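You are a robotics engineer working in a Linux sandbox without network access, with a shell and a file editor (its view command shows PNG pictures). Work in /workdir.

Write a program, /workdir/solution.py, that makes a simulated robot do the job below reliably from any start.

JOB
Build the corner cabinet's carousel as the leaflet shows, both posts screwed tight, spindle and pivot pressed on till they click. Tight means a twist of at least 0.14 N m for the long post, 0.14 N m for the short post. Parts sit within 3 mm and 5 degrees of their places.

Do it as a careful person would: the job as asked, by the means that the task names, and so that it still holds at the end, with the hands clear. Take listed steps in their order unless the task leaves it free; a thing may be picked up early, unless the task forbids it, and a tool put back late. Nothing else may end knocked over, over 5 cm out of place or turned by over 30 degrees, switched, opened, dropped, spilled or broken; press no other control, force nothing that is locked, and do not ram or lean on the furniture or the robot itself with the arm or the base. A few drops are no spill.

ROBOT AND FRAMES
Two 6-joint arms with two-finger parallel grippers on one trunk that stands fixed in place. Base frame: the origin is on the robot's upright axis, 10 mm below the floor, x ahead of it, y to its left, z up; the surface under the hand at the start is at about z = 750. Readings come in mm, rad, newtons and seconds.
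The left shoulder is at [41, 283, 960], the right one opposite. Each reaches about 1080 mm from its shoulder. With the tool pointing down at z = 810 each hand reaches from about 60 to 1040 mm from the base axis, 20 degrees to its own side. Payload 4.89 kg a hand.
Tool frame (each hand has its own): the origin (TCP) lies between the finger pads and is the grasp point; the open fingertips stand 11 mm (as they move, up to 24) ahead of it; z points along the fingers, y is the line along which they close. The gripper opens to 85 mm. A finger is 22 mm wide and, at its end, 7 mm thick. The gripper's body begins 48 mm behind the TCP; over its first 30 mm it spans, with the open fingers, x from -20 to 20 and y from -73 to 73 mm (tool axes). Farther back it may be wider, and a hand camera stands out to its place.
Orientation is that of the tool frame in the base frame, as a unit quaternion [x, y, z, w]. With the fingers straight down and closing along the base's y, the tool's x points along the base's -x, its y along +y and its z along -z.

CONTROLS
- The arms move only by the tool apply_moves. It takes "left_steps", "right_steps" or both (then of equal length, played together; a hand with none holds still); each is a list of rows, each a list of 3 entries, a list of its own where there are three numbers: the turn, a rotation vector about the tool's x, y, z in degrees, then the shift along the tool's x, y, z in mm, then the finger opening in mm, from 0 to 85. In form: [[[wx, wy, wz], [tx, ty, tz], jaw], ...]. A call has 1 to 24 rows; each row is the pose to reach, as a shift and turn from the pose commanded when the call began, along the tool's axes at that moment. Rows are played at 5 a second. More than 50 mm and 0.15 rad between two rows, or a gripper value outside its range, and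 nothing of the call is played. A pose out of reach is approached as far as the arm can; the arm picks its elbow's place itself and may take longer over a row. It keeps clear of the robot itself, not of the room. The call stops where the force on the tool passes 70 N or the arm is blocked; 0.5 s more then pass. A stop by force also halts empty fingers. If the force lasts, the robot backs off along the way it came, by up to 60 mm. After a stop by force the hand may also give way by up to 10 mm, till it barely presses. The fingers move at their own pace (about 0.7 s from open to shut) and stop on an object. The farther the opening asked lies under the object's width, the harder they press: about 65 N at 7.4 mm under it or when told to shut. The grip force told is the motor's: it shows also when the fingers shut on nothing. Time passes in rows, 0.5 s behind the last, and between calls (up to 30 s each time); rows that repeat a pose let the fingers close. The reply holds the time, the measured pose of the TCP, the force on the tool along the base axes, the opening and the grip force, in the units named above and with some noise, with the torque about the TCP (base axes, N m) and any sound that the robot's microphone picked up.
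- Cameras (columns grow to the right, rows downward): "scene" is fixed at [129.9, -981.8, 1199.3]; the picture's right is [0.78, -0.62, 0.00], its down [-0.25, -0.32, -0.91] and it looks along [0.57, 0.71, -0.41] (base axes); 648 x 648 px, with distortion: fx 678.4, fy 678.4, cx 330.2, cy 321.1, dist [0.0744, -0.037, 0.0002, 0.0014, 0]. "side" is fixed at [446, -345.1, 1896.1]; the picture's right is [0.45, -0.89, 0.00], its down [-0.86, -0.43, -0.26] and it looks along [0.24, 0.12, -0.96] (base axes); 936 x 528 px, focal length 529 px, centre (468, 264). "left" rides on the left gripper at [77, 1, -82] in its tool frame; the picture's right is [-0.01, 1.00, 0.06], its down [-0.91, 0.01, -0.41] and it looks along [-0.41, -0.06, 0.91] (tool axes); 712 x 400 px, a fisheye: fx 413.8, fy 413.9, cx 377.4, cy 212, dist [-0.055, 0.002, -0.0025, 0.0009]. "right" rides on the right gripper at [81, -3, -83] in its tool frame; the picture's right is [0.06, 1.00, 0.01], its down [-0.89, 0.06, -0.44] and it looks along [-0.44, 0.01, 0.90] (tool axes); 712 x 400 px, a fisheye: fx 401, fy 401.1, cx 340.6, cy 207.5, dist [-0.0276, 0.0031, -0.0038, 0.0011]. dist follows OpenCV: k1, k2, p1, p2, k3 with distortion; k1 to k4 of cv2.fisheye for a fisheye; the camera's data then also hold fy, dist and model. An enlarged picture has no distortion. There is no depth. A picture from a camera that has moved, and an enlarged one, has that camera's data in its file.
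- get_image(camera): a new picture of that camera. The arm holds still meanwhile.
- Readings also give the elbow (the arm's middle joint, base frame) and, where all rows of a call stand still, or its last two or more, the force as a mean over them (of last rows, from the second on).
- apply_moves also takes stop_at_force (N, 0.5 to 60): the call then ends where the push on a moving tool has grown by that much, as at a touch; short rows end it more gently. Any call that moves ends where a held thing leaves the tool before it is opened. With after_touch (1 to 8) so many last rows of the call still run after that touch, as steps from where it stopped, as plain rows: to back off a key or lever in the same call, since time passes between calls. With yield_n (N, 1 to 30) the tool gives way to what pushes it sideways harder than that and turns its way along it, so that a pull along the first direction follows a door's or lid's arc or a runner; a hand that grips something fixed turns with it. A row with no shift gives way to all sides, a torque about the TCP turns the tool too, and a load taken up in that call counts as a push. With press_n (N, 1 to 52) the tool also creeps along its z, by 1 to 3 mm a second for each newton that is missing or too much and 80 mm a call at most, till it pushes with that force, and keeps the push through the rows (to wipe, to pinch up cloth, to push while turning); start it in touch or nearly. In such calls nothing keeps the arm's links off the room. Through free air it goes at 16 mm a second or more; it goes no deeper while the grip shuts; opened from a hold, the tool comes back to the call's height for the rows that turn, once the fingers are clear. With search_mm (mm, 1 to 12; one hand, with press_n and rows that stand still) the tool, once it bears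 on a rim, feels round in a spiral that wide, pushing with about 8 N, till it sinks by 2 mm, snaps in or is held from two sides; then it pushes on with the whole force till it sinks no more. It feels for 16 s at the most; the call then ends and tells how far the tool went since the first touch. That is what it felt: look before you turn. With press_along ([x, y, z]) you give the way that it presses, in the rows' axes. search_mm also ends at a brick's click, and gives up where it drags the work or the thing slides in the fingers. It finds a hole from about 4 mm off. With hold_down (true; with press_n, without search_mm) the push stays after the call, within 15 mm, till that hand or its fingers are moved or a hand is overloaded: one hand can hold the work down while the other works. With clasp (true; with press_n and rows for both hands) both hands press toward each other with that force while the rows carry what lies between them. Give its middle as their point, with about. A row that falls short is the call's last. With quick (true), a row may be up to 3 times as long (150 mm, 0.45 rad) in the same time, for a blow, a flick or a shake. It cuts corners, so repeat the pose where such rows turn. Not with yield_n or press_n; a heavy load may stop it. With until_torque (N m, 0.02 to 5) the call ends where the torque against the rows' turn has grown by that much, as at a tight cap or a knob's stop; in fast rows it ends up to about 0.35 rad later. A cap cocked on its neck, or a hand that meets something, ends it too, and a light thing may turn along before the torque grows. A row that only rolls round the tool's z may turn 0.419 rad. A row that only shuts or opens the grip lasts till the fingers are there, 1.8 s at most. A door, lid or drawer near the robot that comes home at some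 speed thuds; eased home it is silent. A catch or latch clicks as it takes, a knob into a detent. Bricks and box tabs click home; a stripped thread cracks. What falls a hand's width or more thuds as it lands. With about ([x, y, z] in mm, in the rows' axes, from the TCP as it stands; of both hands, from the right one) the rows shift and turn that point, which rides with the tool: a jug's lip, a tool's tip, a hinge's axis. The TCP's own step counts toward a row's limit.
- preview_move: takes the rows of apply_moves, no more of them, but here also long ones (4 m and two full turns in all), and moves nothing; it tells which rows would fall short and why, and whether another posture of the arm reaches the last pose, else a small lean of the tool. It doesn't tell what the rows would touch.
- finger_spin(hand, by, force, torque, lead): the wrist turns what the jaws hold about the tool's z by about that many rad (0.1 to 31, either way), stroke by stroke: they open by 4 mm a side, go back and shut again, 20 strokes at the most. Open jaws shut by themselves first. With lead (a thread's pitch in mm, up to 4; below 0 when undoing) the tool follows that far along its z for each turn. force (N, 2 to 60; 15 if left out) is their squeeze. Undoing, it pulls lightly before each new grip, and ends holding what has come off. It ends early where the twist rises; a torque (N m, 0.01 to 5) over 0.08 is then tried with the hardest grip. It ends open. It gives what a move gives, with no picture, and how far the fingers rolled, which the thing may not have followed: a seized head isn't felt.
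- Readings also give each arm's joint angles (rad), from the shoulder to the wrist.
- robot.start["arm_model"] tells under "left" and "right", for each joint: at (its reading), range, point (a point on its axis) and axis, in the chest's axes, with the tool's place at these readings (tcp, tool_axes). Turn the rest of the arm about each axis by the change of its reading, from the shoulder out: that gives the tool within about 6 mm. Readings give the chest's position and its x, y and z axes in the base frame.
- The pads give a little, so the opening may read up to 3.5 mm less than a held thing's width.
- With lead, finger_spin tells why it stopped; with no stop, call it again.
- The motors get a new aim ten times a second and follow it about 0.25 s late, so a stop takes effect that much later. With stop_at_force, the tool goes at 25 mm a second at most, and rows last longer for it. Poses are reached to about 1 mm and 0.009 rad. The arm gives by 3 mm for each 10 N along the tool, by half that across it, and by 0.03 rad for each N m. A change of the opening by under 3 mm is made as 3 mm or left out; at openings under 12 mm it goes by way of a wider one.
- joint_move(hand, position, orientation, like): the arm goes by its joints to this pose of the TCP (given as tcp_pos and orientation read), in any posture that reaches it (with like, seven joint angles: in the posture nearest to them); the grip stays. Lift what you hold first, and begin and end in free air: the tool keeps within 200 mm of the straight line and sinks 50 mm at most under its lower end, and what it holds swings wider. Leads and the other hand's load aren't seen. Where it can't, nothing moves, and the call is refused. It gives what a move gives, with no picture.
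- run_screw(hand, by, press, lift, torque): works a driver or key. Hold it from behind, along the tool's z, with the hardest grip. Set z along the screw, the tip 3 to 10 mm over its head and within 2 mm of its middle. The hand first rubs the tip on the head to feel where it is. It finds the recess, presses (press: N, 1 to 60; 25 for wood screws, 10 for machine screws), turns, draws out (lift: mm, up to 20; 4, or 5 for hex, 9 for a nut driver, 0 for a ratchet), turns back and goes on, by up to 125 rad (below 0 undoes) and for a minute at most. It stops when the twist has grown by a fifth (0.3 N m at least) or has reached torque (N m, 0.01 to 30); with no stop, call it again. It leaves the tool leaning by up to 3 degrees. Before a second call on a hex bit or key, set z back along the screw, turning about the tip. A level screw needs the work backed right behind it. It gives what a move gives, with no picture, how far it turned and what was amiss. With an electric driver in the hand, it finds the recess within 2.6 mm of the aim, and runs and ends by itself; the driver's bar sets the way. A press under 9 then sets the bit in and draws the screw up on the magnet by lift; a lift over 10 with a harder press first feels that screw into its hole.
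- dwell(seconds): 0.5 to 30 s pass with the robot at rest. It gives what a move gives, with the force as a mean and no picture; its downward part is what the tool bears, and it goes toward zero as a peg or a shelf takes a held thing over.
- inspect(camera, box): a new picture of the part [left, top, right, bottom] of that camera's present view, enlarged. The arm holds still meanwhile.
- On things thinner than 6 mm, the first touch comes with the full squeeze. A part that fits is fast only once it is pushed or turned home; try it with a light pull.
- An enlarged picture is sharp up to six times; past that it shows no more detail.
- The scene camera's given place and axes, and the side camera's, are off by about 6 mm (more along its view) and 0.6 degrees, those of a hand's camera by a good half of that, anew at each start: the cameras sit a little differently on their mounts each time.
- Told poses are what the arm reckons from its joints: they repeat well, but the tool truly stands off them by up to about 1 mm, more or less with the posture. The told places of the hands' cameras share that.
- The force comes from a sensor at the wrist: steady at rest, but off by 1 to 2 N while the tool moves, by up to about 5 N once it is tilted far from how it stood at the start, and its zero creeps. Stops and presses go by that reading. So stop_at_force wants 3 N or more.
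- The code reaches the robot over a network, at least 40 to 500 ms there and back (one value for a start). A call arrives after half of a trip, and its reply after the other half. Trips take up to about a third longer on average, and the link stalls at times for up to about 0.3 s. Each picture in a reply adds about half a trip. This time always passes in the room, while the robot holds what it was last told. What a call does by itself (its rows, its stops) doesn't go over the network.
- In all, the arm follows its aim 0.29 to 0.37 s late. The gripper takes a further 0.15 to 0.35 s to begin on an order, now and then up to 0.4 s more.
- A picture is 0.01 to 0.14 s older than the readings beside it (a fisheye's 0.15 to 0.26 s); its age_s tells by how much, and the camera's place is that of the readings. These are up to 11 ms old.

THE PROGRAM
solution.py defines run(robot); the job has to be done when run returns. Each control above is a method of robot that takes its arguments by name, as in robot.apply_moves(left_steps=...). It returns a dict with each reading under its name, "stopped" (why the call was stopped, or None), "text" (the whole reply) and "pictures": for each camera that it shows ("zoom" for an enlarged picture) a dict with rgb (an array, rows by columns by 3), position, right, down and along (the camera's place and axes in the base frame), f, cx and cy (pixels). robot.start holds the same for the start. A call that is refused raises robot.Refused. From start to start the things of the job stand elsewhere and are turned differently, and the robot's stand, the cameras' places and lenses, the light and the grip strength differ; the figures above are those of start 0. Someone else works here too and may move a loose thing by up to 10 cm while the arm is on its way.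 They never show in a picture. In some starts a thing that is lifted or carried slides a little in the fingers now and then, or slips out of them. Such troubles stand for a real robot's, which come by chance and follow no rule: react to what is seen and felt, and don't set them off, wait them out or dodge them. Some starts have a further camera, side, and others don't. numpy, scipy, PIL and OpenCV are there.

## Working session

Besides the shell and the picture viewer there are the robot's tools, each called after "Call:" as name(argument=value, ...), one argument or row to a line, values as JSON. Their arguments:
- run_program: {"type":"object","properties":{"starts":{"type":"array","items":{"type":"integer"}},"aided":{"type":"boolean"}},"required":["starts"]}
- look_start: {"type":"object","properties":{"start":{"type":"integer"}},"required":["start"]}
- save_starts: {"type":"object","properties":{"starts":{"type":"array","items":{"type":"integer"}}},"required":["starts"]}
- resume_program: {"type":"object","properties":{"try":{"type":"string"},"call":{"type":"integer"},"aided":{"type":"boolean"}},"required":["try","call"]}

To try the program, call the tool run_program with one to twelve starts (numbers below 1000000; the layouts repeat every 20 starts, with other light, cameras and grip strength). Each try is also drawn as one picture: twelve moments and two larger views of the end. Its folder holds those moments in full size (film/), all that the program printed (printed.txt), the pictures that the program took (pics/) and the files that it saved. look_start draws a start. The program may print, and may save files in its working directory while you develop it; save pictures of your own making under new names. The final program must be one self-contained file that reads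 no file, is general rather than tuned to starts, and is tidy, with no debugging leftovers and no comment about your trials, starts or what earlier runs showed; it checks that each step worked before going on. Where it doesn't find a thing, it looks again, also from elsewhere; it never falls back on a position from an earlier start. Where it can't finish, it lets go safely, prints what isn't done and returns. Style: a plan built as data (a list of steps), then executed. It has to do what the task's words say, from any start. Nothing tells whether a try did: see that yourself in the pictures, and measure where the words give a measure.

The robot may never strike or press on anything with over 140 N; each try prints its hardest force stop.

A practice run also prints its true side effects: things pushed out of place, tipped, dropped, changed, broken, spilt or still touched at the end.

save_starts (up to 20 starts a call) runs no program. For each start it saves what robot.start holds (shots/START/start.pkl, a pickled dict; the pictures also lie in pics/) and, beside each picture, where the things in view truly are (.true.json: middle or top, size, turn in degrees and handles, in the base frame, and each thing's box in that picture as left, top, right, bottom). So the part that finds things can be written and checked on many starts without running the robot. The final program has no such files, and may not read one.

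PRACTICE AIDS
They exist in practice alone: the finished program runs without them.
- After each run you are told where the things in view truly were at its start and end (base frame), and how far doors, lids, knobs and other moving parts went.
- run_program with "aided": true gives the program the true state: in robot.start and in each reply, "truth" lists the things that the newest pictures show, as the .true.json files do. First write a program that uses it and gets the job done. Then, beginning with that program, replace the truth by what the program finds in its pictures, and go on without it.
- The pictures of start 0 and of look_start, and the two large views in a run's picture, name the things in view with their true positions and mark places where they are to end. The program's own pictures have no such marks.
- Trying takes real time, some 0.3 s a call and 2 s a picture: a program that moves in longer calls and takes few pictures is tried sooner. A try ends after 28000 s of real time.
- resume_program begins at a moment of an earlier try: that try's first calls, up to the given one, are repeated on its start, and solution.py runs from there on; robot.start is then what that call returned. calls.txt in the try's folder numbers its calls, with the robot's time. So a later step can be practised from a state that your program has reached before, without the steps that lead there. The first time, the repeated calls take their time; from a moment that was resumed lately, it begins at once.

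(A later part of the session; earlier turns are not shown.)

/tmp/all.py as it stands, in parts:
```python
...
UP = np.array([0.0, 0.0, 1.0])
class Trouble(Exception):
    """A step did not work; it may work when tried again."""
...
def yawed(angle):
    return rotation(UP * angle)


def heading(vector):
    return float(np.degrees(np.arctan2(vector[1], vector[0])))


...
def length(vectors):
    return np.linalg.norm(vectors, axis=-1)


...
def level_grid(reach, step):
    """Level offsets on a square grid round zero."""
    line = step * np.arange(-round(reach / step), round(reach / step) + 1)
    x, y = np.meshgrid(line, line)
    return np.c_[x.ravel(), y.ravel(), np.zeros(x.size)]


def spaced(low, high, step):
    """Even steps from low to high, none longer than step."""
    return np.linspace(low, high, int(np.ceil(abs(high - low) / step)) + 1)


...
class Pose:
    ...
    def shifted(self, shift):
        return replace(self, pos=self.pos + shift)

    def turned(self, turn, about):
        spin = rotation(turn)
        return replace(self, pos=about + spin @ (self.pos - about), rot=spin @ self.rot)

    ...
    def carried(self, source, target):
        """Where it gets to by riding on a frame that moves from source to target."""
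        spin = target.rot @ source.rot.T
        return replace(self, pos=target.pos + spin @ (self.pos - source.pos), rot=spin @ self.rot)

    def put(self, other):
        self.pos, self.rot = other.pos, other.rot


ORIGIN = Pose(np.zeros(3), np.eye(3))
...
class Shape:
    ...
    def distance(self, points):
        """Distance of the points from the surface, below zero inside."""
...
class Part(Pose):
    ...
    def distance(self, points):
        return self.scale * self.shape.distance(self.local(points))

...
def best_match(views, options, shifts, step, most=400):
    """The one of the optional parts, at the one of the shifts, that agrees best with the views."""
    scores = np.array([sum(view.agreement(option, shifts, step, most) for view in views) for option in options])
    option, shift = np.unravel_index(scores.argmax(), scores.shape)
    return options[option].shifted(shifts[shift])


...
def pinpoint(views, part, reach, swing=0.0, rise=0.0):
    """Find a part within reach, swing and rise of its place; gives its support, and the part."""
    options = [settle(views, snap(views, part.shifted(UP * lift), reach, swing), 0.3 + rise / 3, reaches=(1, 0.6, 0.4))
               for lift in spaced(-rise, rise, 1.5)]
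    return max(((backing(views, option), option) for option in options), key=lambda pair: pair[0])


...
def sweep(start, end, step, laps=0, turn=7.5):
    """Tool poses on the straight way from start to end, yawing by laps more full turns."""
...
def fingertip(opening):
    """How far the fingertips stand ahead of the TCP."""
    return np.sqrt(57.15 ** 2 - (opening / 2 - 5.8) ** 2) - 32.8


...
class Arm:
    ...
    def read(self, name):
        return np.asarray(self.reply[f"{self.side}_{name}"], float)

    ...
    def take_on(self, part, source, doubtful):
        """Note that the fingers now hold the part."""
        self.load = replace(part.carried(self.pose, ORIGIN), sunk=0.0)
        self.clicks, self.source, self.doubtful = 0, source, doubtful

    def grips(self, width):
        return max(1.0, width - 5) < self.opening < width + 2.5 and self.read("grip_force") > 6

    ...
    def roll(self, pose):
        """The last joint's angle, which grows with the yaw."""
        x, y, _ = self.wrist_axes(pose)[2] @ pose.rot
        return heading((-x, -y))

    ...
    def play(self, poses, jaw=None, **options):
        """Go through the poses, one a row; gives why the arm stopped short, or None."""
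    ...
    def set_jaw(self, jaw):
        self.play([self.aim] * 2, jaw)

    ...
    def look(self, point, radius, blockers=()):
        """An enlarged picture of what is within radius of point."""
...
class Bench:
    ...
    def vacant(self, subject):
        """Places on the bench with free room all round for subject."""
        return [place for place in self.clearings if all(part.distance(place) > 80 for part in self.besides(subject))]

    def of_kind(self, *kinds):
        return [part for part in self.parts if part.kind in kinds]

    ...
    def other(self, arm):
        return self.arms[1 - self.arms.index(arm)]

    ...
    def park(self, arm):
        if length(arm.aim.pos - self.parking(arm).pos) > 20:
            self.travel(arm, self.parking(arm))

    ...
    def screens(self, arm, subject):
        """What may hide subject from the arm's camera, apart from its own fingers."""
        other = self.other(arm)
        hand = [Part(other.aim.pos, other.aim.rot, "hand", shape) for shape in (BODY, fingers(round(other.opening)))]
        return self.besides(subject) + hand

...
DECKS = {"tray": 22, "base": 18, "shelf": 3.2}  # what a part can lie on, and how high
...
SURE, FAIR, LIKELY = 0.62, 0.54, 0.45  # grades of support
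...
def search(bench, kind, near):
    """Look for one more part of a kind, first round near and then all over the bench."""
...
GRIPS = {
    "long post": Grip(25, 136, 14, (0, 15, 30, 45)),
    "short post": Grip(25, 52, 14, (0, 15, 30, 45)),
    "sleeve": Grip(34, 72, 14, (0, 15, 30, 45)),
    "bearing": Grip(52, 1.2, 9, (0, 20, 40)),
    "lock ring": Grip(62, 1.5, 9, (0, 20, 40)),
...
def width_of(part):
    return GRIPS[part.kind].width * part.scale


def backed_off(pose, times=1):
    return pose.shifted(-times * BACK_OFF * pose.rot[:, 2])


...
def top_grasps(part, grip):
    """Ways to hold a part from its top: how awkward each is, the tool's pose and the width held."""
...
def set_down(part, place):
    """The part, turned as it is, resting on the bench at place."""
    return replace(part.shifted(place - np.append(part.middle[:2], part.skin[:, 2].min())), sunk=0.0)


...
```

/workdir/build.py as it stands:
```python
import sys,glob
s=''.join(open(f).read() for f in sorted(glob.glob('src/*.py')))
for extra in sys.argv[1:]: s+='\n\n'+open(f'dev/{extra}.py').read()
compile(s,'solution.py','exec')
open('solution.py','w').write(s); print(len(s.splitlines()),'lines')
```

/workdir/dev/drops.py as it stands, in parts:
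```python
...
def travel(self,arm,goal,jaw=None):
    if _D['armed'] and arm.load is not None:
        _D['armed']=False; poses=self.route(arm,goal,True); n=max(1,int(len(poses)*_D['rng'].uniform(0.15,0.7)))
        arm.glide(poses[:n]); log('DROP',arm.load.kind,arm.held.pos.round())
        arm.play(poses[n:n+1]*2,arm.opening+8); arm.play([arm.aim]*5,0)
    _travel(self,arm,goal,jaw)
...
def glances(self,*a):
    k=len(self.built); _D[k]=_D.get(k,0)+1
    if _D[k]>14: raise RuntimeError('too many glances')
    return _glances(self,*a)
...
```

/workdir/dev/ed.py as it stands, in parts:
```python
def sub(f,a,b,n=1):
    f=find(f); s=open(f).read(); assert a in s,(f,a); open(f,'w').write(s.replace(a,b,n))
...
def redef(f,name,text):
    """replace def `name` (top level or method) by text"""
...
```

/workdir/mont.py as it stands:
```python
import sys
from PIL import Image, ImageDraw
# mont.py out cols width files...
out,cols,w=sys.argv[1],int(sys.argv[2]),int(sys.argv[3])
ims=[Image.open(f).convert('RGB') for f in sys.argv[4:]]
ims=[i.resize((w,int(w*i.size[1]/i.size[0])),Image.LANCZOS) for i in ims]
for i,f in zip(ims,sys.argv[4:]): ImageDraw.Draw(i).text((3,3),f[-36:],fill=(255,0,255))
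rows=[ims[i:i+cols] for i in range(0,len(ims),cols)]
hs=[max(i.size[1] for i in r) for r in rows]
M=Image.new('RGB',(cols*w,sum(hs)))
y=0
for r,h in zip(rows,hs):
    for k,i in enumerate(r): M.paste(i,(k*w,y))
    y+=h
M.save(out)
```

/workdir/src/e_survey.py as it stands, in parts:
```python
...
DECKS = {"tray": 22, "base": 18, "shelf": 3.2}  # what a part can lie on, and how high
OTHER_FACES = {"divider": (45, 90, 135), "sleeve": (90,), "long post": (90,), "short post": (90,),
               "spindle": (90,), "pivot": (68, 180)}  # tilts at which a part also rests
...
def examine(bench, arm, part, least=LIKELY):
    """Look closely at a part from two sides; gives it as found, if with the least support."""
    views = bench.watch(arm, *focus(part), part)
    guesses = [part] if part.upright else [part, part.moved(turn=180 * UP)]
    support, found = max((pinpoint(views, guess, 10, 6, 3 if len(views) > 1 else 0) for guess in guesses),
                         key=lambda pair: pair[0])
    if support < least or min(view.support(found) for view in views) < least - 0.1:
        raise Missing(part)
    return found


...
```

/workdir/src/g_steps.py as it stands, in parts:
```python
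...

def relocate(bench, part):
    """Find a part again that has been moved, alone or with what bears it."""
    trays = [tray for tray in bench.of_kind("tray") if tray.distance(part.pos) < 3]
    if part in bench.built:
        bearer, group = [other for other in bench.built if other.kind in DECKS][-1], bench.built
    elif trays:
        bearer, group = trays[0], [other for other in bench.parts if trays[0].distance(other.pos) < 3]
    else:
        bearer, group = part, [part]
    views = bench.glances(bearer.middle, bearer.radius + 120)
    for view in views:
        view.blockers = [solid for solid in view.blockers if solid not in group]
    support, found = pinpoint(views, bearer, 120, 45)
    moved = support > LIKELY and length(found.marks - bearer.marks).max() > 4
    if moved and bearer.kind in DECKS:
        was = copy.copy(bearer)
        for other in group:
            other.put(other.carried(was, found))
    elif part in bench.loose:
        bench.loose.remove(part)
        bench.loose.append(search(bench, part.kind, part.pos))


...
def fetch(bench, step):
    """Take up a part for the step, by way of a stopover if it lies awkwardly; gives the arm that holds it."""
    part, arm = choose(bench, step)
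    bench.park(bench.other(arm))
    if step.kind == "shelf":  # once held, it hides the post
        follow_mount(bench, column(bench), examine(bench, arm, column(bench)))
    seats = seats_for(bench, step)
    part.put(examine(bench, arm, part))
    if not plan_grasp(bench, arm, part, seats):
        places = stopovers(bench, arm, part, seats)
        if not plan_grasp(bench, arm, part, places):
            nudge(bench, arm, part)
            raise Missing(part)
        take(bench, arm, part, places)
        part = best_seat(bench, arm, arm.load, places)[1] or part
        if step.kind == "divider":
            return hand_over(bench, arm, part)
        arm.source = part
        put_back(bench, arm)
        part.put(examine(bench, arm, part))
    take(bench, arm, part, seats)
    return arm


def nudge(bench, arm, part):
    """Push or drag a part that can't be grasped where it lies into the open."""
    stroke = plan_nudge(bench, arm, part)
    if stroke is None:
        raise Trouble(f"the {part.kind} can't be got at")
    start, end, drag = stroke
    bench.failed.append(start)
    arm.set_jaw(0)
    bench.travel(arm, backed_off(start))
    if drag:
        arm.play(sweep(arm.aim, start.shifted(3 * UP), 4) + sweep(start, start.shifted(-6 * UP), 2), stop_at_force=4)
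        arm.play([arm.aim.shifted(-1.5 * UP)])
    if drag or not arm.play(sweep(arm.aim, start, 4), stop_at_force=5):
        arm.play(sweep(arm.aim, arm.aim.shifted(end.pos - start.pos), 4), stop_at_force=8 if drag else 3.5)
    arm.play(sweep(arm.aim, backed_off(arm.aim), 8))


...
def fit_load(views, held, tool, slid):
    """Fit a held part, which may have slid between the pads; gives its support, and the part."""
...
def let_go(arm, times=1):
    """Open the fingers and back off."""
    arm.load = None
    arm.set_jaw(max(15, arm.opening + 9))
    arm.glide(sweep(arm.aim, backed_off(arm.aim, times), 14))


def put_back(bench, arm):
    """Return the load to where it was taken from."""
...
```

```bash
cd /workdir && cat dev/hooks.py dev/drops.py dev/drops.txt dev/ed.py dev/resume.py dev/lib.py; ls runs/022_start114 | tail -20; cat tr2.sh ln.sh
```

```text
# ---- dev hooks
import pickle, time, traceback
_LOG=open('log.txt','w',buffering=1); np.set_printoptions(suppress=True,precision=2,linewidth=220)
_S=dict(n=0,t=0,truth=[],views=[])
def log(*a): print(f"[{_S['n']} {_S['t']:.0f}]",*[round(float(x),2) if isinstance(x,(float,np.floating)) else x for x in a],file=_LOG)
_call=Arm.call
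def call(self,name,**k):
    r=_call(self,name,**k); _S['n']+=1; _S['t']=r.get('t',_S['t'])
    if r.get('truth'): _S['truth']=r['truth']
    if name=='inspect': _S['pic']=r['pictures']['zoom']
    else:
        rows=k.get(self.side+'_steps',[]); o={a:b for a,b in k.items() if not a.endswith('steps')}
        extra=[l for l in r['text'].split('\n') if not l.startswith(('left_','right_','chest','t:')) and 'joints allow' not in l]
        log(' ',self.side[0],len(rows),o or '',self.pose.pos,angles(self.pose).round(1),'F',self.read('force'),'T',self.read('ft_torque'),'o',self.read('opening'),self.read('grip_force'),(r['stopped'] or '').split('):')[-1][:40],[e[:150] for e in extra if e and not e.startswith('stopped in row')] or '')
    return r
Arm.call=call
_look=Arm.look
def look(self,*a,**k):
    v=_look(self,*a,**k); v.n=_S['n']; v.side=self.side; _S['view']=v
    _S['views'].append(dict(n=v.n,side=self.side,pose=(self.pose.pos,self.pose.rot),opening=self.opening,err=self.error,hinges=v.hinges,white=self.white,point=v.point,radius=v.radius,truth=_S['truth']))
    return v
Arm.look=look
def plain(p): return dict(kind=p.kind,pos=p.pos,rot=p.rot,scale=p.scale,sunk=p.sunk)
def dump(bench,name='state.pkl',views=True):
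    pickle.dump(dict(level=bench.level,clearings=bench.clearings,scale=bench.scale,forward=bench.forward,views=_S['views'] if views else [],n=_S['n'],start=_S.get('start'),
        **{k:[plain(p) for p in getattr(bench,k)] for k in('fixtures','loose','built')},
        arms=[dict(err=a.error,white=a.white) for a in bench.arms]),open(name,'wb'))
_NAMES={'shelf':'carousel shelf','base':'carousel base','divider':'shelf divider','bearing':'thrust bearing','lock ring':'lock ring','sleeve':'spacer sleeve'}
def vs_truth(p):
    T=[t for t in _S['truth'] if t['name']==_NAMES.get(p.kind)]
    if not T: return ''
    t=min(T,key=lambda t:length(t['centre']-p.middle))
    return f"err {(p.middle-t['centre']).round(1)} yaw {wrap(heading(p.rot[:,0])-t['yaw'],90) if p.shape.period else 0:.1f} tilt {t['tilt']}"
_rate=rate; _take=take_stock
def rate(*a):
    x=_rate(*a); _S['rated'].append(x); return x
def take_stock(bench,views,kind,count,stages=2):
    _S['rated']=A=[]; t=time.process_time(); f=_take(bench,views,kind,count,stages)
    log('STOCK',kind,[round(a,2) for a,p in A if p in f],'next %.2f'%max([a for a,p in A if all(q.distance(p.middle)>18 for q in f)]+[0]),'%.0fs'%(time.process_time()-t),[(p.middle.round(),'up' if p.upright else 'LYING') for p in f[:2]] if count<3 else '')
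    return f
_Trouble_init=Trouble.__init__
def _ti(self,*a): Exception.__init__(self,*a); log('TROUBLE',*a)
Trouble.__init__=_ti
import os
def _draw(view,part,tag):
    img=(255*(np.clip(view.rgb,0,255)/255)**.75).astype(np.uint8)
    for u in view.project(part.world(view.outline(part)[0])): cv2.circle(img,tuple((u*16).round().astype(int)),10,(255,0,255),-1,cv2.LINE_AA,4)
    cv2.imwrite(f'fit_{view.n:04d}_{tag}.jpg'.replace(' ','_'),img[...,::-1],[cv2.IMWRITE_JPEG_QUALITY,80])
def rel(a,b): return f"d {(a.pos-b.pos).round(1)} r {rotation_vector(a.rot@b.rot.T).round(1)}"
_pin=pinpoint
def pinpoint(views,part,*a):
    s,p=_pin(views,part,*a); log('PIN',p.kind,np.array([v.support(p) for v in views]),p.pos.round(1),rel(p,part),vs_truth(p))
    for v in views: _draw(v,p,p.kind)
    return s,p
_fl=fit_load
def fit_load(views,held,tool,slid):
    s,p=_fl(views,held,tool,slid); _S['fl'].append(round(s,2)); _S['flv']=views; return s,p
def _held(fn,tag):
    def f(bench,arm,*a):
        _S['fl']=[]; was=arm.held; r=fn(bench,arm,*a); p=arm.held
        log(tag,p.kind,_S['fl'],rel(p,was),vs_truth(p),'SLID' if length(p.pos-was.pos)>2.5 or r is False else '')
        for v in _S['flv']: _draw(v,p,'held')
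        return r
    return f
regard_load=_held(regard_load,'HELD'); ask_other_hand=_held(ask_other_hand,'OTHER')
_fit_part=fit_part
def fit_part(bench,step):
    k=len(bench.built)-1; log('STEP',k,step.kind,'cpu %.0f'%time.process_time()); _S['bench']=bench
    if not os.path.exists(f'state_{k}.pkl'): dump(bench,f'state_{k}.pkl',False)
    _fit_part(bench,step)
_pg=plan_grasp
def plan_grasp(bench,arm,part,seats):
    t=time.process_time(); g=_pg(bench,arm,part,seats)
    if sys._getframe(1).f_code.co_name=='take': log('GRASP',arm.side,g and f'roll {arm.roll(g[0]):.0f} tilt {angles(g[0])[1]:.0f} o {g[1]:.0f}','%.1fs'%(time.process_time()-t))
    return g
import sys
def restore(robot,st):
    class R: start=st.get('start') or pickle.load(open('/workdir/shots/7/start.pkl','rb'))
    for v in R.start['pictures'].values(): v['rgb']=np.zeros(v['rgb'].shape[:2]+(3,),np.uint8)
    b=Bench(R)
    for v in R.start['pictures'].values(): v['rgb']=v['rgb'][...,:0]
    pass; _S['start']=R.start; _S['n']=st['n']
    for a in b.arms: a.robot=robot; a.reply=robot.start; a.aim=a.pose; a.jaw=a.opening
    b.level,b.scale,b.forward=st['level'],st['scale'],st['forward']
    b.clearings=st.get('clearings',[])
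    for k in('fixtures','loose','built'): setattr(b,k,[Part(p['pos'],p['rot'],p['kind'],SHAPES[p['kind']],p['scale'],p['sunk']) for p in st[k]])
    for a,d in zip(b.arms,st['arms']): a.set_error(d['err']); a.white=d['white']
    _S['bench']=b; return b
_run=run
def run(robot):
    _S['start']={**robot.start,'pictures':{k:{**v,'rgb':np.zeros(v['rgb'].shape[:2]+(0,))} for k,v in robot.start['pictures'].items()}}
    try: _run(robot)
    except Exception: log(traceback.format_exc()); print('failed')
    if 'bench' in _S: dump(_S['bench'])
# ---- dev: forced drops
_travel=Bench.travel; _take2=take; _D=dict(armed=False,done=set())
_P=eval(open('/workdir/dev/drops.txt').read())
def take(bench,arm,part,seats):
    if 'rng' not in _D: _D['rng']=np.random.default_rng(int(abs(bench.level*1000+bench.scale*1e6)))
    _take2(bench,arm,part,seats); k=len(bench.built)
    _D['armed']=k not in _D['done'] and _D['rng'].random()<_P.get(part.kind,_P['*']); _D['done'].add(k)
def travel(self,arm,goal,jaw=None):
    if _D['armed'] and arm.load is not None:
        _D['armed']=False; poses=self.route(arm,goal,True); n=max(1,int(len(poses)*_D['rng'].uniform(0.15,0.7)))
        arm.glide(poses[:n]); log('DROP',arm.load.kind,arm.held.pos.round())
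        arm.play(poses[n:n+1]*2,arm.opening+8); arm.play([arm.aim]*5,0)
    _travel(self,arm,goal,jaw)
Bench.travel=travel
_glances=Bench.glances
def glances(self,*a):
    k=len(self.built); _D[k]=_D.get(k,0)+1
    if _D[k]>14: raise RuntimeError('too many glances')
    return _glances(self,*a)
Bench.glances=glances
{'*':0.2,'divider':0.35,'shelf':0.1,'long post':0.6,'pivot':0.7,'sleeve':0.5,'short post':0.4}
def sub(f,a,b,n=1):
    f=find(f); s=open(f).read(); assert a in s,(f,a); open(f,'w').write(s.replace(a,b,n))
def find(f):
    import glob
    return f if '/' in f else glob.glob(f'/workdir/src/{f}_*.py')[0]
def redef(f,name,text):
    """replace def `name` (top level or method) by text"""
    import ast
    f=find(f); s=open(f).read(); L=s.split('\n')
    n=[n for n in ast.walk(ast.parse(s)) if isinstance(n,(ast.FunctionDef,ast.ClassDef)) and n.name==name]; assert len(n)==1,(name,len(n)); n=n[0]
    a=min([n.lineno]+[d.lineno for d in n.decorator_list])-1; b=n.end_lineno
    if not text:
        while b<len(L) and not L[b]: b+=1
    open(f,'w').write('\n'.join(L[:a]+(text.strip('\n').split('\n') if text else [])+L[b:]))
def run(robot):
    name,k0,k1=open('/workdir/dev/resume.txt').read().split()
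    b=restore(robot,pickle.load(open(f'/workdir/runs/{name}/state_{k0}.pkl','rb')))
    try:
        for step in PLAN[int(k0):int(k1)]: persist(carry_out,b,step,tries=4)
        print('done')
    except Exception: log(traceback.format_exc()); print('failed')
    withdraw(b); dump(b)
import glob,pickle,sys,time,json,os
_s=''.join(open(f).read() for f in sorted(glob.glob('/workdir/src/*.py')))
open('/tmp/all.py','w').write(_s)
exec(compile(_s,'/tmp/all.py','exec'))
np.set_printoptions(suppress=True,precision=2,linewidth=200)
def draw(img,view,part,col,txt=''):
    P,_=view.outline(part)
    for u in view.project(part.world(P)): cv2.circle(img,tuple((u*16).round().astype(int)),8,col,-1,cv2.LINE_AA,4)
    if txt: cv2.putText(img,txt,tuple(np.clip(view.project(part.top),-999,999).astype(int)+[8,0]),0,.4,col,1,cv2.LINE_AA)
def onz(v,uv,z):
    d=v.rot@np.r_[(np.array(uv)-v.centre)/v.focal,1]; return v.eye+d*(z-v.eye[2])/d[2]
def montage(ims,cols,name='pics/a.png',w=None):
    if w: ims=[cv2.resize(i,(w,i.shape[0]*w//i.shape[1]),interpolation=cv2.INTER_AREA) for i in ims]
    while len(ims)%cols: ims=ims+[ims[0]*0]
    cv2.imwrite('/workdir/'+name,np.vstack([np.hstack(ims[i:i+cols]) for i in range(0,len(ims),cols)])[...,::-1])
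class Run:
    def __init__(s,name):
        s.dir='/workdir/runs/'+name; s.st=pickle.load(open(s.dir+'/state.pkl','rb'))
        s.files=sorted(glob.glob(s.dir+'/pics/*_zoom.png'),key=lambda f:int(os.path.basename(f).split('_')[0])); s.meta=s.st['views']
        s.level,s.scale=s.st['level'],s.st['scale']
        s.parts=[mk(p) for k in('fixtures','loose','built') for p in s.st[k]]
    def view(s,i,blockers=()):
        m=s.meta[i]; pic=json.load(open(s.files[i][:-3]+'json')); pic['rgb']=cv2.imread(s.files[i])[...,::-1].copy()
        f=Part(m['pose'][0],m['pose'][1],'fingers',fingers(round(m['opening'])))
        white=s.st['arms'][m['side']=='right']['white']
        v=View(pic,[f,*blockers],white,m.get('point'),m.get('radius'),m.get('hinges') or s.arm(m['side']).hinges(Pose(*m['pose']))).corrected(s.st['arms'][m['side']=='right']['err']); v.img=pic['rgb']; v.meta=m; return v
    def arm(s,side):
        if not hasattr(s,'b'): s.b=fake_bench(s)
        return s.b.arms[side=='right']
    def model(s,kind,pos,rot=np.eye(3),sunk=0): return Part(np.array(pos,float),rot,kind,SHAPES[kind],s.scale,sunk)
def mk(p): return Part(p['pos'],p['rot'],p['kind'],SHAPES[p['kind']],p['scale'],p['sunk'])
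class Bent(Part):
    """part whose radii / heights (and for ribs |u|,|v|) can be perturbed: d = {(axis,value):delta}"""
    d={}
    def world(s,P):
        P=np.array(P,float)
        if P.ndim==2 and s.d:
            Q=P.copy(); r=length(P[:,:2]); a=np.abs(P[:,:2]); big=a.argmax(1); i=np.arange(len(P))
            for (ax,val),dv in s.d.items():
                if ax=='r': m=abs(r-val)<.004; Q[m,:2]+=P[m,:2]/val*dv
                if ax=='z': Q[abs(P[:,2]-val)<.004,2]+=dv
                if ax in 'uv':
                    c=big if ax=='u' else 1-big; m=abs(a[i,c]-val)<1e-6; Q[i[m],c[m]]+=np.sign(P[i[m],c[m]])*dv
                if ax in 'xy':
                    c='xy'.index(ax); m=abs(a[:,c]-val)<1e-6; Q[m,c]+=np.sign(P[m,c])*dv
            P=Q
        return Part.world(s,P)
def bent(p,keys,x):
    b=Bent(p.pos,p.rot,p.kind,p.shape,p.scale,p.sunk); b.d=dict(zip(keys,x)); return b
def true_scale(n):
    from tr import truth
    T=truth(n%20); a=[t['size'][0] for t in T if t['name']=='carousel shelf'][0]; b=[t['size'][0] for t in T if t['name']=='carousel base'][0]
    return (max((a-.5)/280,(b-.5)/200)+min((a+.5)/280,(b+.5)/200))/2

def fake_bench(r):
    class R: start=pickle.load(open('/workdir/shots/%d/start.pkl'%(int(r.dir.split('start')[1].split('_')[0])%20),'rb'))
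    b=Bench(R); b.level,b.scale,b.forward=r.level,r.scale,r.st['forward']
    for k in('fixtures','loose','built'): setattr(b,k,[mk(p) for p in r.st[k]])
    return b
def bench_at(name,k):
    st=pickle.load(open(f'/workdir/runs/{name}/state_{k}.pkl','rb'))
    class R: start=st['start']
    for v in R.start['pictures'].values(): v['rgb']=np.zeros(v['rgb'].shape[:2]+(3,),np.uint8)
    b=Bench(R); b.level,b.scale,b.forward=st['level'],st['scale'],st['forward']
    for k in('fixtures','loose','built'): setattr(b,k,[mk(p) for p in st[k]])
    b.clearings=[p['pos'] for p in pickle.load(open(f'/workdir/runs/{name}/state_0.pkl','rb'))['loose'] if p['kind']=='shelf']
    for a in b.arms: a.aim=b.parking(a)
    return b
pics
printed.txt
solution.py
state.pkl
state_0.pkl
state_1.pkl
state_10.pkl
state_11.pkl
state_12.pkl
state_13.pkl
state_14.pkl
state_15.pkl
state_2.pkl
state_3.pkl
state_4.pkl
state_5.pkl
state_6.pkl
state_7.pkl
state_8.pkl
state_9.pkl
#!/bin/bash
# compact trouble list
for d in runs/$1*; do echo "== $d $(tail -1 $d/printed.txt | cut -c1-60)"; awk '/STEP/{if($4!=k){k=$4;s=$4" "$5;p=0}} /DROP|TROUBLE|OTHER|Error/{if(!p){printf "\n  %s:",s;p=1}; l=$0; sub(/^[^]]*\] /,"",l); gsub(/TROUBLE (the )?/,"",l); gsub(/.* is not where it was/,"miss",l); gsub(/  +/," ",l); if(l!=last||$1!=ln) printf " %s] %s;",$1,substr(l,1,60); last=l; ln=$1}' $d/log.txt | sed 1d; echo; done
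#!/bin/bash
# ln.sh run from to [width]
awk -F'[][ ]' -v a=$2 -v b=$3 '$2>=a && $2<=b' runs/$1/log.txt | sed -E 's/ T \[[^]]*\]//; s/array//g; s/  +/ /g; s/the force on the tool changed by as muc/FORCE/' | cut -c1-${4:-190}
```

```bash
cd /workdir && ls runs/022_start114/fit_07[2-3]* ; python3 mont.py pics/a.png 3 600 runs/022_start114/fit_073[024]*
```

```text
runs/022_start114/fit_0728_divider.jpg
runs/022_start114/fit_0730_divider.jpg
runs/022_start114/fit_0732_divider.jpg
runs/022_start114/fit_0734_divider.jpg
```

View /workdir/pics/a.png

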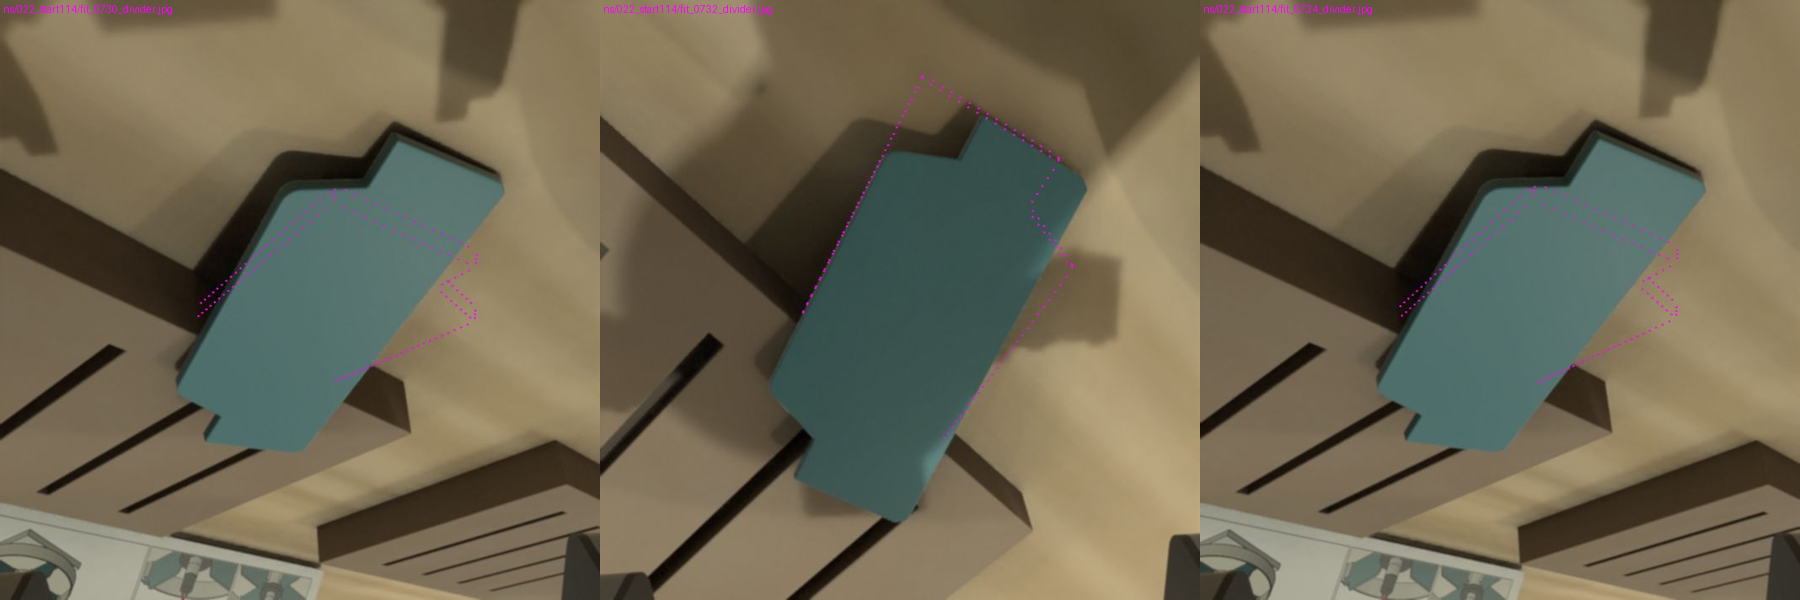

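```bash
cd /workdir && ./tr2.sh 022_start114 | tail -3 | cut -c1-900; grep -n "DROP" runs/022_start114/log.txt | tail -1
```

```text
  9 short: [464] DROP short post [ 956. -297. 917.]; [466] miss;
  12 divider: [604] DROP divider [ 783. 203. 1078.]; [606] miss; [645] OTHER divider [0.75] d [ 0. 0.2 -0.8] r [0.4 0. 0.2] err [ 0;
  15 divider: [719] DROP divider [ 759. -21. 1028.]; [721] miss; [740] miss; [764] miss; [789] miss; [813] miss; [837] miss; if]  if _D[k]>14: raise RuntimeError('too many glances'); RuntimeError:] RuntimeError: too many glances;
697:[719 1746] DROP divider [ 759.  -21. 1028.]
```

```bash
cd /workdir && ./ln.sh 022_start114 719 790 200 | grep -v "^\[[0-9]* [0-9]*\] [lr] [0-9]* \[" ; cat dev/t25.py
```

```text
[719 1746] DROP divider [ 759. -21. 1028.]
[721 1749] TROUBLE the divider is not where it was
[726 1758] STOCK divider [0.83] next 0.32 28s [(([755., -67., 759.]), 'LYING')]
[730 1795] PIN divider [0.82 0.89] [742.6 -42.1 757.1] d [0.2 0.2 0.3] r [0.6 0.2 0. ] err [-0.3 -0.1 -0.7] yaw -0.3 tilt 86
[730 1795] PIN divider [0.48 0.06] [768.3 -92.7 759.1] d [-0.1 -0.4 2.3] r [-0. -0.9 1.2] err [-1.2 -1. 1.4] yaw 0.9 tilt 86
[730 1795] STEP 15 divider cpu 406
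[734 1811] PIN divider [0.84 0.91] [742.3 -42.6 757.6] d [-0.3 -0.5 0.5] r [-0.4 0.2 0. ] err [-0.6 -0.6 -0. ] yaw -0.2 tilt 86
[734 1811] PIN divider [0.49 0.06] [768.6 -92.8 760.5] d [-0.1 -0.7 3.4] r [ 0.3 -2. 1.5] err [-1.1 -1.1 2.4] yaw 1.0 tilt 86
[737 1827] r 13 {'stop_at_force': 4} [750.72 -63.52 787.7 ] [ 17.2 -20.1 0.1] F [0.4 0.3 0.6] o 0.0 36.7 FORCE 
[739 1830] r 7 {'stop_at_force': 8} [755.92 -87.53 787.7 ] [ 17.2 -20. 0.2] F [-0.6 2.5 2.7] o 0.0 35.9 
[740 1832] TROUBLE the divider is not where it was
[745 1840] PIN divider [0.85 0.68] [744.1 -52.3 757.3] d [ 1.8 -9.7 -0.3] r [ 0.8 0.3 -2.4] err [ 0.1 0.2 -0.7] yaw 0.1 tilt 87
[750 1850] STOCK divider [0.79] next 0.00 27s [(([756., -78., 759.]), 'LYING')]
[754 1884] PIN divider [0.84 0.88] [744.4 -52.2 757.4] d [ 0.2 -0.1 0.2] r [ 0.1 0.2 -0.1] err [ 0.3 0.2 -0.6] yaw 0.1 tilt 87
[754 1884] PIN divider [0.5 0.07] [ 768.6 -103.6 760.5] d [ 0.5 -0.4 3.3] r [ 0.3 -1.6 1.4] err [ 0. -0.3 2.3] yaw 1.4 tilt 87
[754 1884] STEP 15 divider cpu 449
[758 1897] PIN divider [0.8 0.89] [744.4 -52.2 757.6] d [-0. 0. 0.2] r [0.3 0.1 0.1] err [ 0.3 0.3 -0.6] yaw 0.1 tilt 87
[758 1897] PIN divider [0.5 0.06] [ 768.5 -103.3 760.6] d [0.3 0. 3.1] r [-0.1 -1.7 1.7] err [-0.2 -0.1 2.1] yaw 1.5 tilt 87
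[761 1913] r 13 {'stop_at_force': 4} [761.02 -84.13 789.3 ] [ 15.4 -20.2 -0.1] F [ 0.7 -0.1 1. ] o 0.0 37.3 FORCE 
[763 1916] r 7 {'stop_at_force': 8} [ 759.02 -109.03 787.8 ] [ 15.4 -20.2 -0.1] F [ 1.2 0.8 -0.7] o 0.0 37.2 
[764 1918] TROUBLE the divider is not where it was
[769 1927] PIN divider [0.2 0.2] [627.2 -76.5 756.2] d [-117.1 -24.3 -1.4] r [3.4 0.4 2.7] err [ 70.4 -37.5 -59.5] yaw -7.2 tilt 0
[774 1936] STOCK divider [0.8] next 0.00 26s [(([754., -83., 762.]), 'LYING')]
[778 1969] PIN divider [0.83 0.72] [744.8 -57. 757.4] d [ 1.1 0.4 -1.5] r [ 3.1 -1.2 0.4] err [ 0.5 -0.1 0.2] yaw 0.1 tilt 88
[778 1969] PIN divider [0.21 0.33] [ 767.1 -109.3 760. ] d [2.4 0.2 1.1] r [ 0. -0.9 4.9] err [-0.7 -1.3 3.8] yaw 5.1 tilt 88
[778 1969] STEP 15 divider cpu 493
[782 1984] PIN divider [0.85 0.86] [744.6 -57.1 757.3] d [-0.2 -0.1 -0.1] r [ 0.3 -0.4 -0.2] err [ 0.1 -0.3 0.1] yaw -0.1 tilt 88
[782 1984] PIN divider [0.35 0.23] [ 767.9 -108.9 758.3] d [1.7 0.3 0.9] r [-2.2 -4. 7.3] err [-1.1 -1.3 -0.7] yaw 6.6 tilt 88
[786 2004] r 13 {'stop_at_force': 4} [750.6 -77.63 787.38] [-28.8 -20. -0.1] F [-0.3 -0.1 0.4] o 0.0 37.0 FORCE 
[788 2006] r 7 {'stop_at_force': 8} [751.8 -84.03 787.28] [-28.8 -20. -0.1] F [-0.2 0.4 2.9] o 0.0 37.0 FORCE 
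[789 2008] TROUBLE the divider is not where it was
exec(open('/workdir/dev/lib.py').read())
for name,k,kind,src,n0 in (('019_start102',14,'divider',(836,-151,741),576),('019_start104',3,'divider',(818,100,741),299),('019_start101',5,'divider',(920,-236,741),343),('017_start43',6,'divider',(840,-263,741),280),('017_start63',0,'long post',(827,274,741),101),('017_start47',14,'divider',(780,-70,741),542)):
    r=Run(name); b=bench_at(name,k); b.loose.remove(min(b.loose,key=lambda p:length(p.pos-src)))
    I=[i for i,m in enumerate(r.meta) if m['n']<=n0][-2:]; V=[r.view(i,b.parts) for i in I]
    p=take_stock(b,V,kind,1,3)[0]; b.loose.append(p); seats=seats_for(b,PLAN[k]); print(name,p.middle.round(),p.rot[2])
    for a in b.arms:
        for nm,f in (('direct',lambda:plan_grasp(b,a,p,seats)),('stop',lambda:plan_grasp(b,a,p,stopovers(b,a,p,seats))),('push',lambda:plan_nudge(b,a,p))):
            t=time.time(); g=f()
            if g or nm=='push': print('  ',a.side,nm,'%.1fs'%(time.time()-t),g and (g[0].pos.round(),angles(g[0]).round(),round(a.roll(g[0])),(g[1].pos-g[0].pos).round() if nm=='push' else 0,g[2]))
```

```bash
cd /workdir && ./ln.sh 022_start113 352 378 200; sed -n 360,372p runs/022_start113/calls.txt | cut -c1-150; ls runs/022_start113/film
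```

```text
[352 919] PIN divider [0.83 0.9 ] [ 610.6 -442.8 748.4] d [-0. 0.6 -0.8] r [-0. -0. 0.] err [0.1 0.7 0.4] yaw 0.4 tilt 90
[352 919] PIN divider [0.42 0.5 ] [ 599.5 -387.7 748.4] d [-0.1 0.6 -0.8] r [-0. -0. 0.] err [0.1 0.8 0.4] yaw 0.4 tilt 90
[352 919] STEP 6 divider cpu 242
[353 925] r 8 [ 603.48 -409.4 863.78] [106.3 0.1 -0.1] F [-0.5 0.9 0. ] o 85.2 0.0 
[355 928] r 8 [ 589.2 -476.96 846.07] [76.3 36. -0.1] F [-1.3 0.2 -0.1] o 85.2 0.0 
[356 928] PIN divider [0.8 0.91] [ 610.6 -443. 748.4] d [-0.1 -0.2 -0. ] r [-0. -0. -0.1] err [0. 0.6 0.4] yaw 0.3 tilt 90
[356 928] PIN divider [0.46 0.52] [ 599.5 -387.8 748.3] d [-0. -0.1 -0.1] r [-0. -0. -0.1] err [0. 0.7 0.3] yaw 0.3 tilt 90
[356 928] GRASP right roll 24 tilt 0 o 48 0.1s
[357 934] r 2 [ 589.3 -476.96 846.07] [76.3 35.9 -0.1] F [-1.3 0. -0.1] o 48.4 0.1 
[358 937] r 13 [ 661.79 -413.99 809.58] [11.4 -0.2 -0.1] F [0.5 1.1 0.2] o 48.4 0.2 
[359 937] PIN divider [0.86] [ 610.7 -442.9 748.3] d [ 0.2 0.1 -0.1] r [ 0. -0. -0.1] err [0.3 0.7 0.3] yaw 0.2 tilt 90
[360 942] r 13 {'stop_at_force': 4} [ 661.89 -413.89 767.48] [11.4 -0.2 -0.1] F [-0.2 0.9 1.3] o 48.4 0.2 FORCE 
[361 943] r 1 [ 662.19 -413.99 769.58] [11.4 -0.2 -0.1] F [0. 0.1 0.3] o 48.4 0.0 
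[362 944] r 2 [ 662.19 -413.99 769.68] [11.4 -0.2 -0.1] F [-0.1 0.3 0. ] o 37.2 21.8 
[363 946] r 3 [ 662.09 -413.79 779.78] [11.4 -0.2 -0.1] F [-0.2 0.6 -0.3] o 37.2 22.0 
[364 949] r 12 [ 661.59 -413.69 870.18] [11.4 -0. -0.2] F [ 0.3 0. -0.5] o 37.6 22.1 
[365 954] r 24 [ 595.83 -1.98 1143. ] [ 0. 0. 45.] F [-1.3 -0.5 -0.7] o 37.6 22.3 
[366 955] r 1 [ 596.03 -2.38 1143.3 ] [-0. 0.1 44.9] F [-1.6 -0.5 -0.4] o 37.6 22.4 
[367 959] l 15 [ 539.36 95.53 1210.91] [ -0.5 0.1 -44.9] F [-0.9 0.8 -1.3] o 20.0 0.1 
[368 963] l 16 {'stop_at_force': 5} [ 539.54 39.53 1154.91] [ -0.4 0.2 -45.1] F [-0.6 0.6 -0.9] o 20.0 0.0 
[369 965] l 2 [ 539.54 39.63 1154.81] [ 0. 0.1 -45.1] F [-0.6 0.7 -1.3] o 0.0 49.0 
[370 966] l 2 [ 539.54 39.63 1154.81] [ 0. 0.1 -45.1] F [-0.3 0.8 -1.1] o 14.8 0.0 
[371 968] l 6 [ 539.46 95.73 1210.71] [ -0.1 0.3 -45.2] F [-0.9 0.5 -1.7] o 14.8 0.0 
[372 972] l 15 [ 389.73 525.59 1145.44] [40.5 -0.2 -0.1] F [ 0.2 -0.4 0.7] o 14.8 0.1 
[373 979] r 24 [ 662.03 -466.23 914.21] [17.5 7.8 -0.1] F [-0.4 0.2 0.1] o 37.2 21.6 
[374 982] r 12 [ 661.59 -413.69 794.48] [11.4 -0.4 -0. ] F [-0.1 0.6 1.5] o 37.2 22.2 
[375 985] r 9 {'stop_at_force': 6} [ 662.19 -413.89 769.88] [11.4 -0.4 -0.2] F [0.4 0.3 1.6] o 37.2 22.6 
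[376 986] r 2 [ 662.09 -413.89 769.88] [11.4 -0. 0.2] F [-0.1 0.1 0.7] o 46.4 0.1 
[377 988] r 3 [ 661.79 -414.09 809.98] [11.4 -0. 0.2] F [-0.2 0.6 0. ] o 46.4 0.1 
[377 988] TROUBLE the divider wasn't taken over
[377 988] STEP 6 divider cpu 247
[378 990] r 7 [ 610.28 -412.5 864.08] [31.3 0. -0.2] F [0.3 1.1 0.5] o 46.4 0.0 
360 941.6 s apply_moves
361 942.6 s apply_moves
362 944.2 s apply_moves
363 945.5 s apply_moves
364 948.8 s apply_moves
365 954.4 s apply_moves
366 955.4 s apply_moves
367 959.2 s apply_moves
368 963.2 s apply_moves
369 965.0 s apply_moves
370 966.5 s apply_moves
371 968.5 s apply_moves
372 972.4 s apply_moves
00_0s.png
01_42s.png
02_86s.png
03_137s.png
04_229s.png
05_348s.png
06_433s.png
07_606s.png
08_837s.png
09_1031s.png
10_1208s.png
11_1386s.png
```

```bash
cd /workdir && cat > solution.py <<'EOF'
import cv2
def run(robot):
    for c in ('left','right'):
        r=robot.get_image(camera=c); cv2.imwrite(f'g_{c}.png',r['pictures'][c]['rgb'][...,::-1])
    r=robot.inspect(camera='scene',box=[130,0,330,200]); cv2.imwrite('g_zoom.png',r['pictures']['zoom']['rgb'][...,::-1])
EOF
```

```text
(no output)
```

Call:
resume_program(
  try="022_start113",
  call=367,
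  aided=true,
)

```text
start 113: the program ran to its end; ended at 960 s after 3 calls; force stops 0; side effects: carousel divider8 is still touched; picture: runs/023_start113/film.png
truly, at the start (base frame, mm): carousel base middle [505.0, -271.0, 770.0], turned 177.0 degrees; thrust bearing middle [810.0, -24.0, 774.0], turned 92.0 degrees; carousel shelf middle [579.0, 75.0, 767.0], turned -96.0 degrees; shelf divider middle [802.0, -230.0, 778.0], turned 162.0 degrees; shelf divider middle [814.0, -192.0, 778.0], turned 162.0 degrees; shelf divider middle [826.0, -155.0, 778.0], turned 162.0 degrees; shelf divider middle [838.0, -117.0, 778.0], turned 162.0 degrees; lock ring middle [891.0, -48.0, 775.0], turned 118.0 degrees; spacer sleeve middle [857.0, 77.0, 802.0], turned 113.0 degrees; thrust bearing middle [711.0, -585.0, 774.0], turned -160.0 degrees; carousel shelf middle [465.0, -699.0, 767.0], turned -168.0 degrees; shelf divider middle [760.0, -413.0, 778.0], turned 177.0 degrees; shelf divider middle [758.0, -452.0, 778.0], turned -3.0 degrees; shelf divider middle [756.0, -492.0, 778.0], turned 177.0 degrees; shelf divider middle [754.0, -531.0, 778.0], turned 177.0 degrees; lock ring middle [806.0, -598.0, 775.0], turned 40.0 degrees
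truly, at the end (base frame, mm): carousel base middle [507.0, -271.0, 770.0], turned 176.0 degrees; thrust bearing middle [810.0, -24.0, 774.0], turned 92.0 degrees; carousel shelf middle [579.0, 75.0, 767.0], turned -96.0 degrees; shelf divider middle [802.0, -230.0, 778.0], turned 162.0 degrees; shelf divider middle [814.0, -192.0, 778.0], turned 162.0 degrees; shelf divider middle [826.0, -155.0, 778.0], turned 162.0 degrees; shelf divider middle [838.0, -117.0, 778.0], turned 162.0 degrees; lock ring middle [891.0, -48.0, 775.0], turned 118.0 degrees; spacer sleeve middle [857.0, 77.0, 802.0], turned 113.0 degrees; thrust bearing middle [507.0, -271.0, 785.0], turned 179.0 degrees; carousel shelf middle [507.0, -271.0, 811.0], turned -91.0 degrees; shelf divider middle [591.0, -271.0, 821.0], turned 179.0 degrees; shelf divider middle [508.0, -187.0, 821.0], turned -91.0 degrees; shelf divider middle [424.0, -270.0, 821.0], turned 179.0 degrees; shelf divider middle [553.0, 43.0, 1110.0], turned 150.0 degrees; lock ring middle [806.0, -598.0, 775.0], turned 40.0 degrees
```

```bash
cd /workdir && python3 build.py && python3 mont.py pics/a.png 2 712 runs/023_start113/g_left.png runs/023_start113/g_right.png; grep -n "" runs/022_start113/log.txt | grep -E "GRASP|TROUBLE" | sed -n 8,30p | cut -c1-120
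```

```text
2028 lines
225:[244 643] GRASP right roll -49 tilt 0 o 42 0.1s
263:[283 745] GRASP right roll 14 tilt 0 o 15 0.0s
287:[308 807] GRASP right roll 6 tilt -24 o 15 0.1s
311:[333 866] GRASP right roll 17 tilt -0 o 15 0.1s
323:[343 886] TROUBLE the divider is not where it was
337:[356 928] GRASP right roll 24 tilt 0 o 48 0.1s
359:[377 988] TROUBLE the divider wasn't taken over
365:[381 994] GRASP right roll 24 tilt -0 o 48 0.1s
387:[402 1054] TROUBLE the divider wasn't taken over
393:[406 1060] GRASP right roll 23 tilt -0 o 48 0.1s
415:[427 1120] TROUBLE the divider wasn't taken over
421:[431 1126] GRASP right roll 23 tilt -0 o 48 0.1s
443:[452 1186] TROUBLE the divider wasn't taken over
449:[456 1192] GRASP right roll 22 tilt -0 o 48 0.1s
471:[477 1252] TROUBLE the divider wasn't taken over
477:[481 1258] GRASP right roll 22 tilt -0 o 48 0.1s
485:[488 1277] TROUBLE the divider is not where it was
499:[501 1321] GRASP right roll 22 tilt -0 o 48 0.1s
521:[522 1382] TROUBLE the divider wasn't taken over
```

View /workdir/pics/a.png

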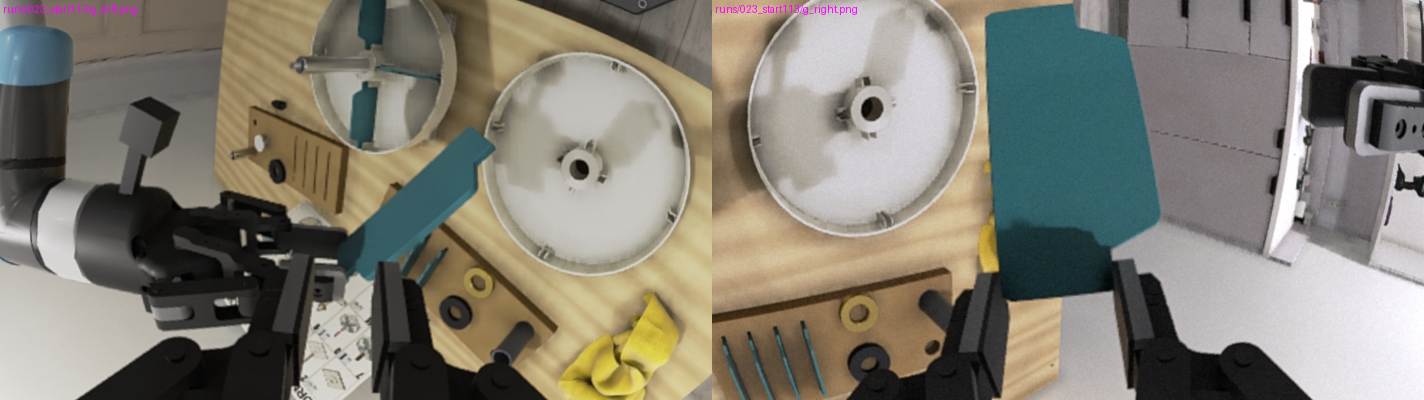

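```bash
cd /workdir && cp -r src src_022 && python3 - <<'EOF'
exec(open('dev/ed.py').read())
redef('g','hand_over','''
def regard_swing(bench, giver, taker):
    """Measure with the taker's camera how far a divider has swung in the giver's light pinch."""
    held, tool = giver.held, giver.pose
    pinch = tool.pos + fingertip(giver.opening) * tool.rot[:, 2]
    view = taker.look(pinch, 2 * held.radius, bench.screens(taker, held))
    options = [held.turned(swing * tool.rot[:, 1], pinch) for swing in spaced(-100, 100, 1.5)]
    support, found = fit_load([view], best_match([view], options, level_grid(3, 1) @ tool.rot[:, [2, 0, 1]].T, 1.5),
                              tool.rot, slid=True)
    if support > LIKELY:
        giver.load = found.carried(tool, ORIGIN)


def hand_over(bench, giver, place):
    """Hold a divider out at place and have the other hand take it; gives that arm."""
    taker, width, load = bench.other(giver), width_of(place), giver.load

    def hold():
        return min((pose for cost, pose, _ in top_grasps(giver.held, GRIPS[place.kind]) if not cost),
                   key=lambda pose: abs(taker.roll(pose)))

    bench.travel(giver, ORIGIN.carried(load, place))
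    bench.travel(taker, backed_off(hold(), 2), width + 24)
    regard_swing(bench, giver, taker)
    bench.travel(taker, backed_off(hold(), 2))
    if not taker.play(sweep(taker.aim, hold(), 5), stop_at_force=5):
        taker.set_jaw(0)
    if not taker.grips(width):
        let_go(taker, 2)
        bench.park(taker)
        giver.load = load  # it swings back as it is laid down
        put_back(bench, giver)
        raise Trouble(f"the {place.kind} wasn't taken over")
    refuge = min(bench.vacant(place) or bench.clearings, key=lambda spot: length(spot - taker.shoulder))
    taker.take_on(giver.held, set_down(replace(place, rot=yawed(heading(place.rot[:, 0]))), refuge), doubtful=True)
    let_go(giver, 2)
    bench.park(giver)
    return taker
''')
redef('g','relocate','''
def follow_deck(bench, deck, group):
    """Find a tray, base or shelf again and move the group of parts with it; gives whether it had moved."""
    views = bench.glances(deck.middle, deck.radius + 120)
    for view in views:
        view.blockers = [solid for solid in view.blockers if solid not in group]
    was, (support, found) = copy.copy(deck), pinpoint(views, deck, 120, 45)
    moved = support > LIKELY and length(found.marks - deck.marks).max() > 4
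    for part in group if moved else ():
        part.put(part.carried(was, found))
    return moved


def relocate(bench, part):
    """Find a part again that has been moved, alone or with what bears it."""
    if part in bench.built:
        follow_deck(bench, [other for other in bench.built if other.kind in DECKS][-1], bench.built)
    elif not any(follow_deck(bench, tray, [other for other in bench.parts if tray.distance(other.pos) < 3])
                 for tray in bench.of_kind("tray") if tray.distance(part.pos) < 3):
        bench.loose.remove(part)
        bench.loose.append(search(bench, part.kind, part.pos))
''')
sub('g','arm.play([arm.aim.shifted(-1.5 * UP)])','arm.play([arm.aim.shifted(-3 * UP)])')
sub('g','stop_at_force=8 if drag else 3.5','stop_at_force=12 if drag else 3.5')
sub('g','tries=8','tries=12')
sub('e','"divider": (45, 90, 135)','"divider": (45, 90, 135, 180)')
sub('e','''    guesses = [part] if part.upright else [part, part.moved(turn=180 * UP)]
''','''    guesses = [part] if part.upright else [part, part.moved(turn=180 * UP)]
''')
EOF
./ln.sh 022_start111 550 580 180 | grep -v "^\[[0-9]* [0-9]*\] [lr] [0-9]* \["
```

```text
[553 1304] DROP divider [ 796. -115. 999.]
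[555 1308] TROUBLE the divider is not where it was
[560 1315] STOCK divider [np.float64(0.67)] next 0.28 7s [(([ 593., -174., 763.]), 'up')]
[564 1329] PIN divider [0.55 0.49] [ 585.1 -175.7 737.7] d [-8.1 -2.1 -0.3] r [-0. -0. 0.1] err [ 0.1 -0.7 -0.9] yaw -0.3 tilt 179
[564 1329] TROUBLE the divider is not where it was
[569 1341] STOCK divider [0.55] next 0.39 22s [(([ 585., -176., 763.]), 'up')]
[573 1369] PIN divider [0.49 0.47] [ 585.2 -175.8 737.9] d [0.5 0.2 0. ] r [-0. -0. 0.1] err [ 0.2 -0.8 -0.7] yaw -0.4 tilt 179
[573 1369] TROUBLE the divider is not where it was
[578 1378] STOCK divider [0.62] next 0.51 29s [(([ 603., -154., 770.]), 'LYING')]
```

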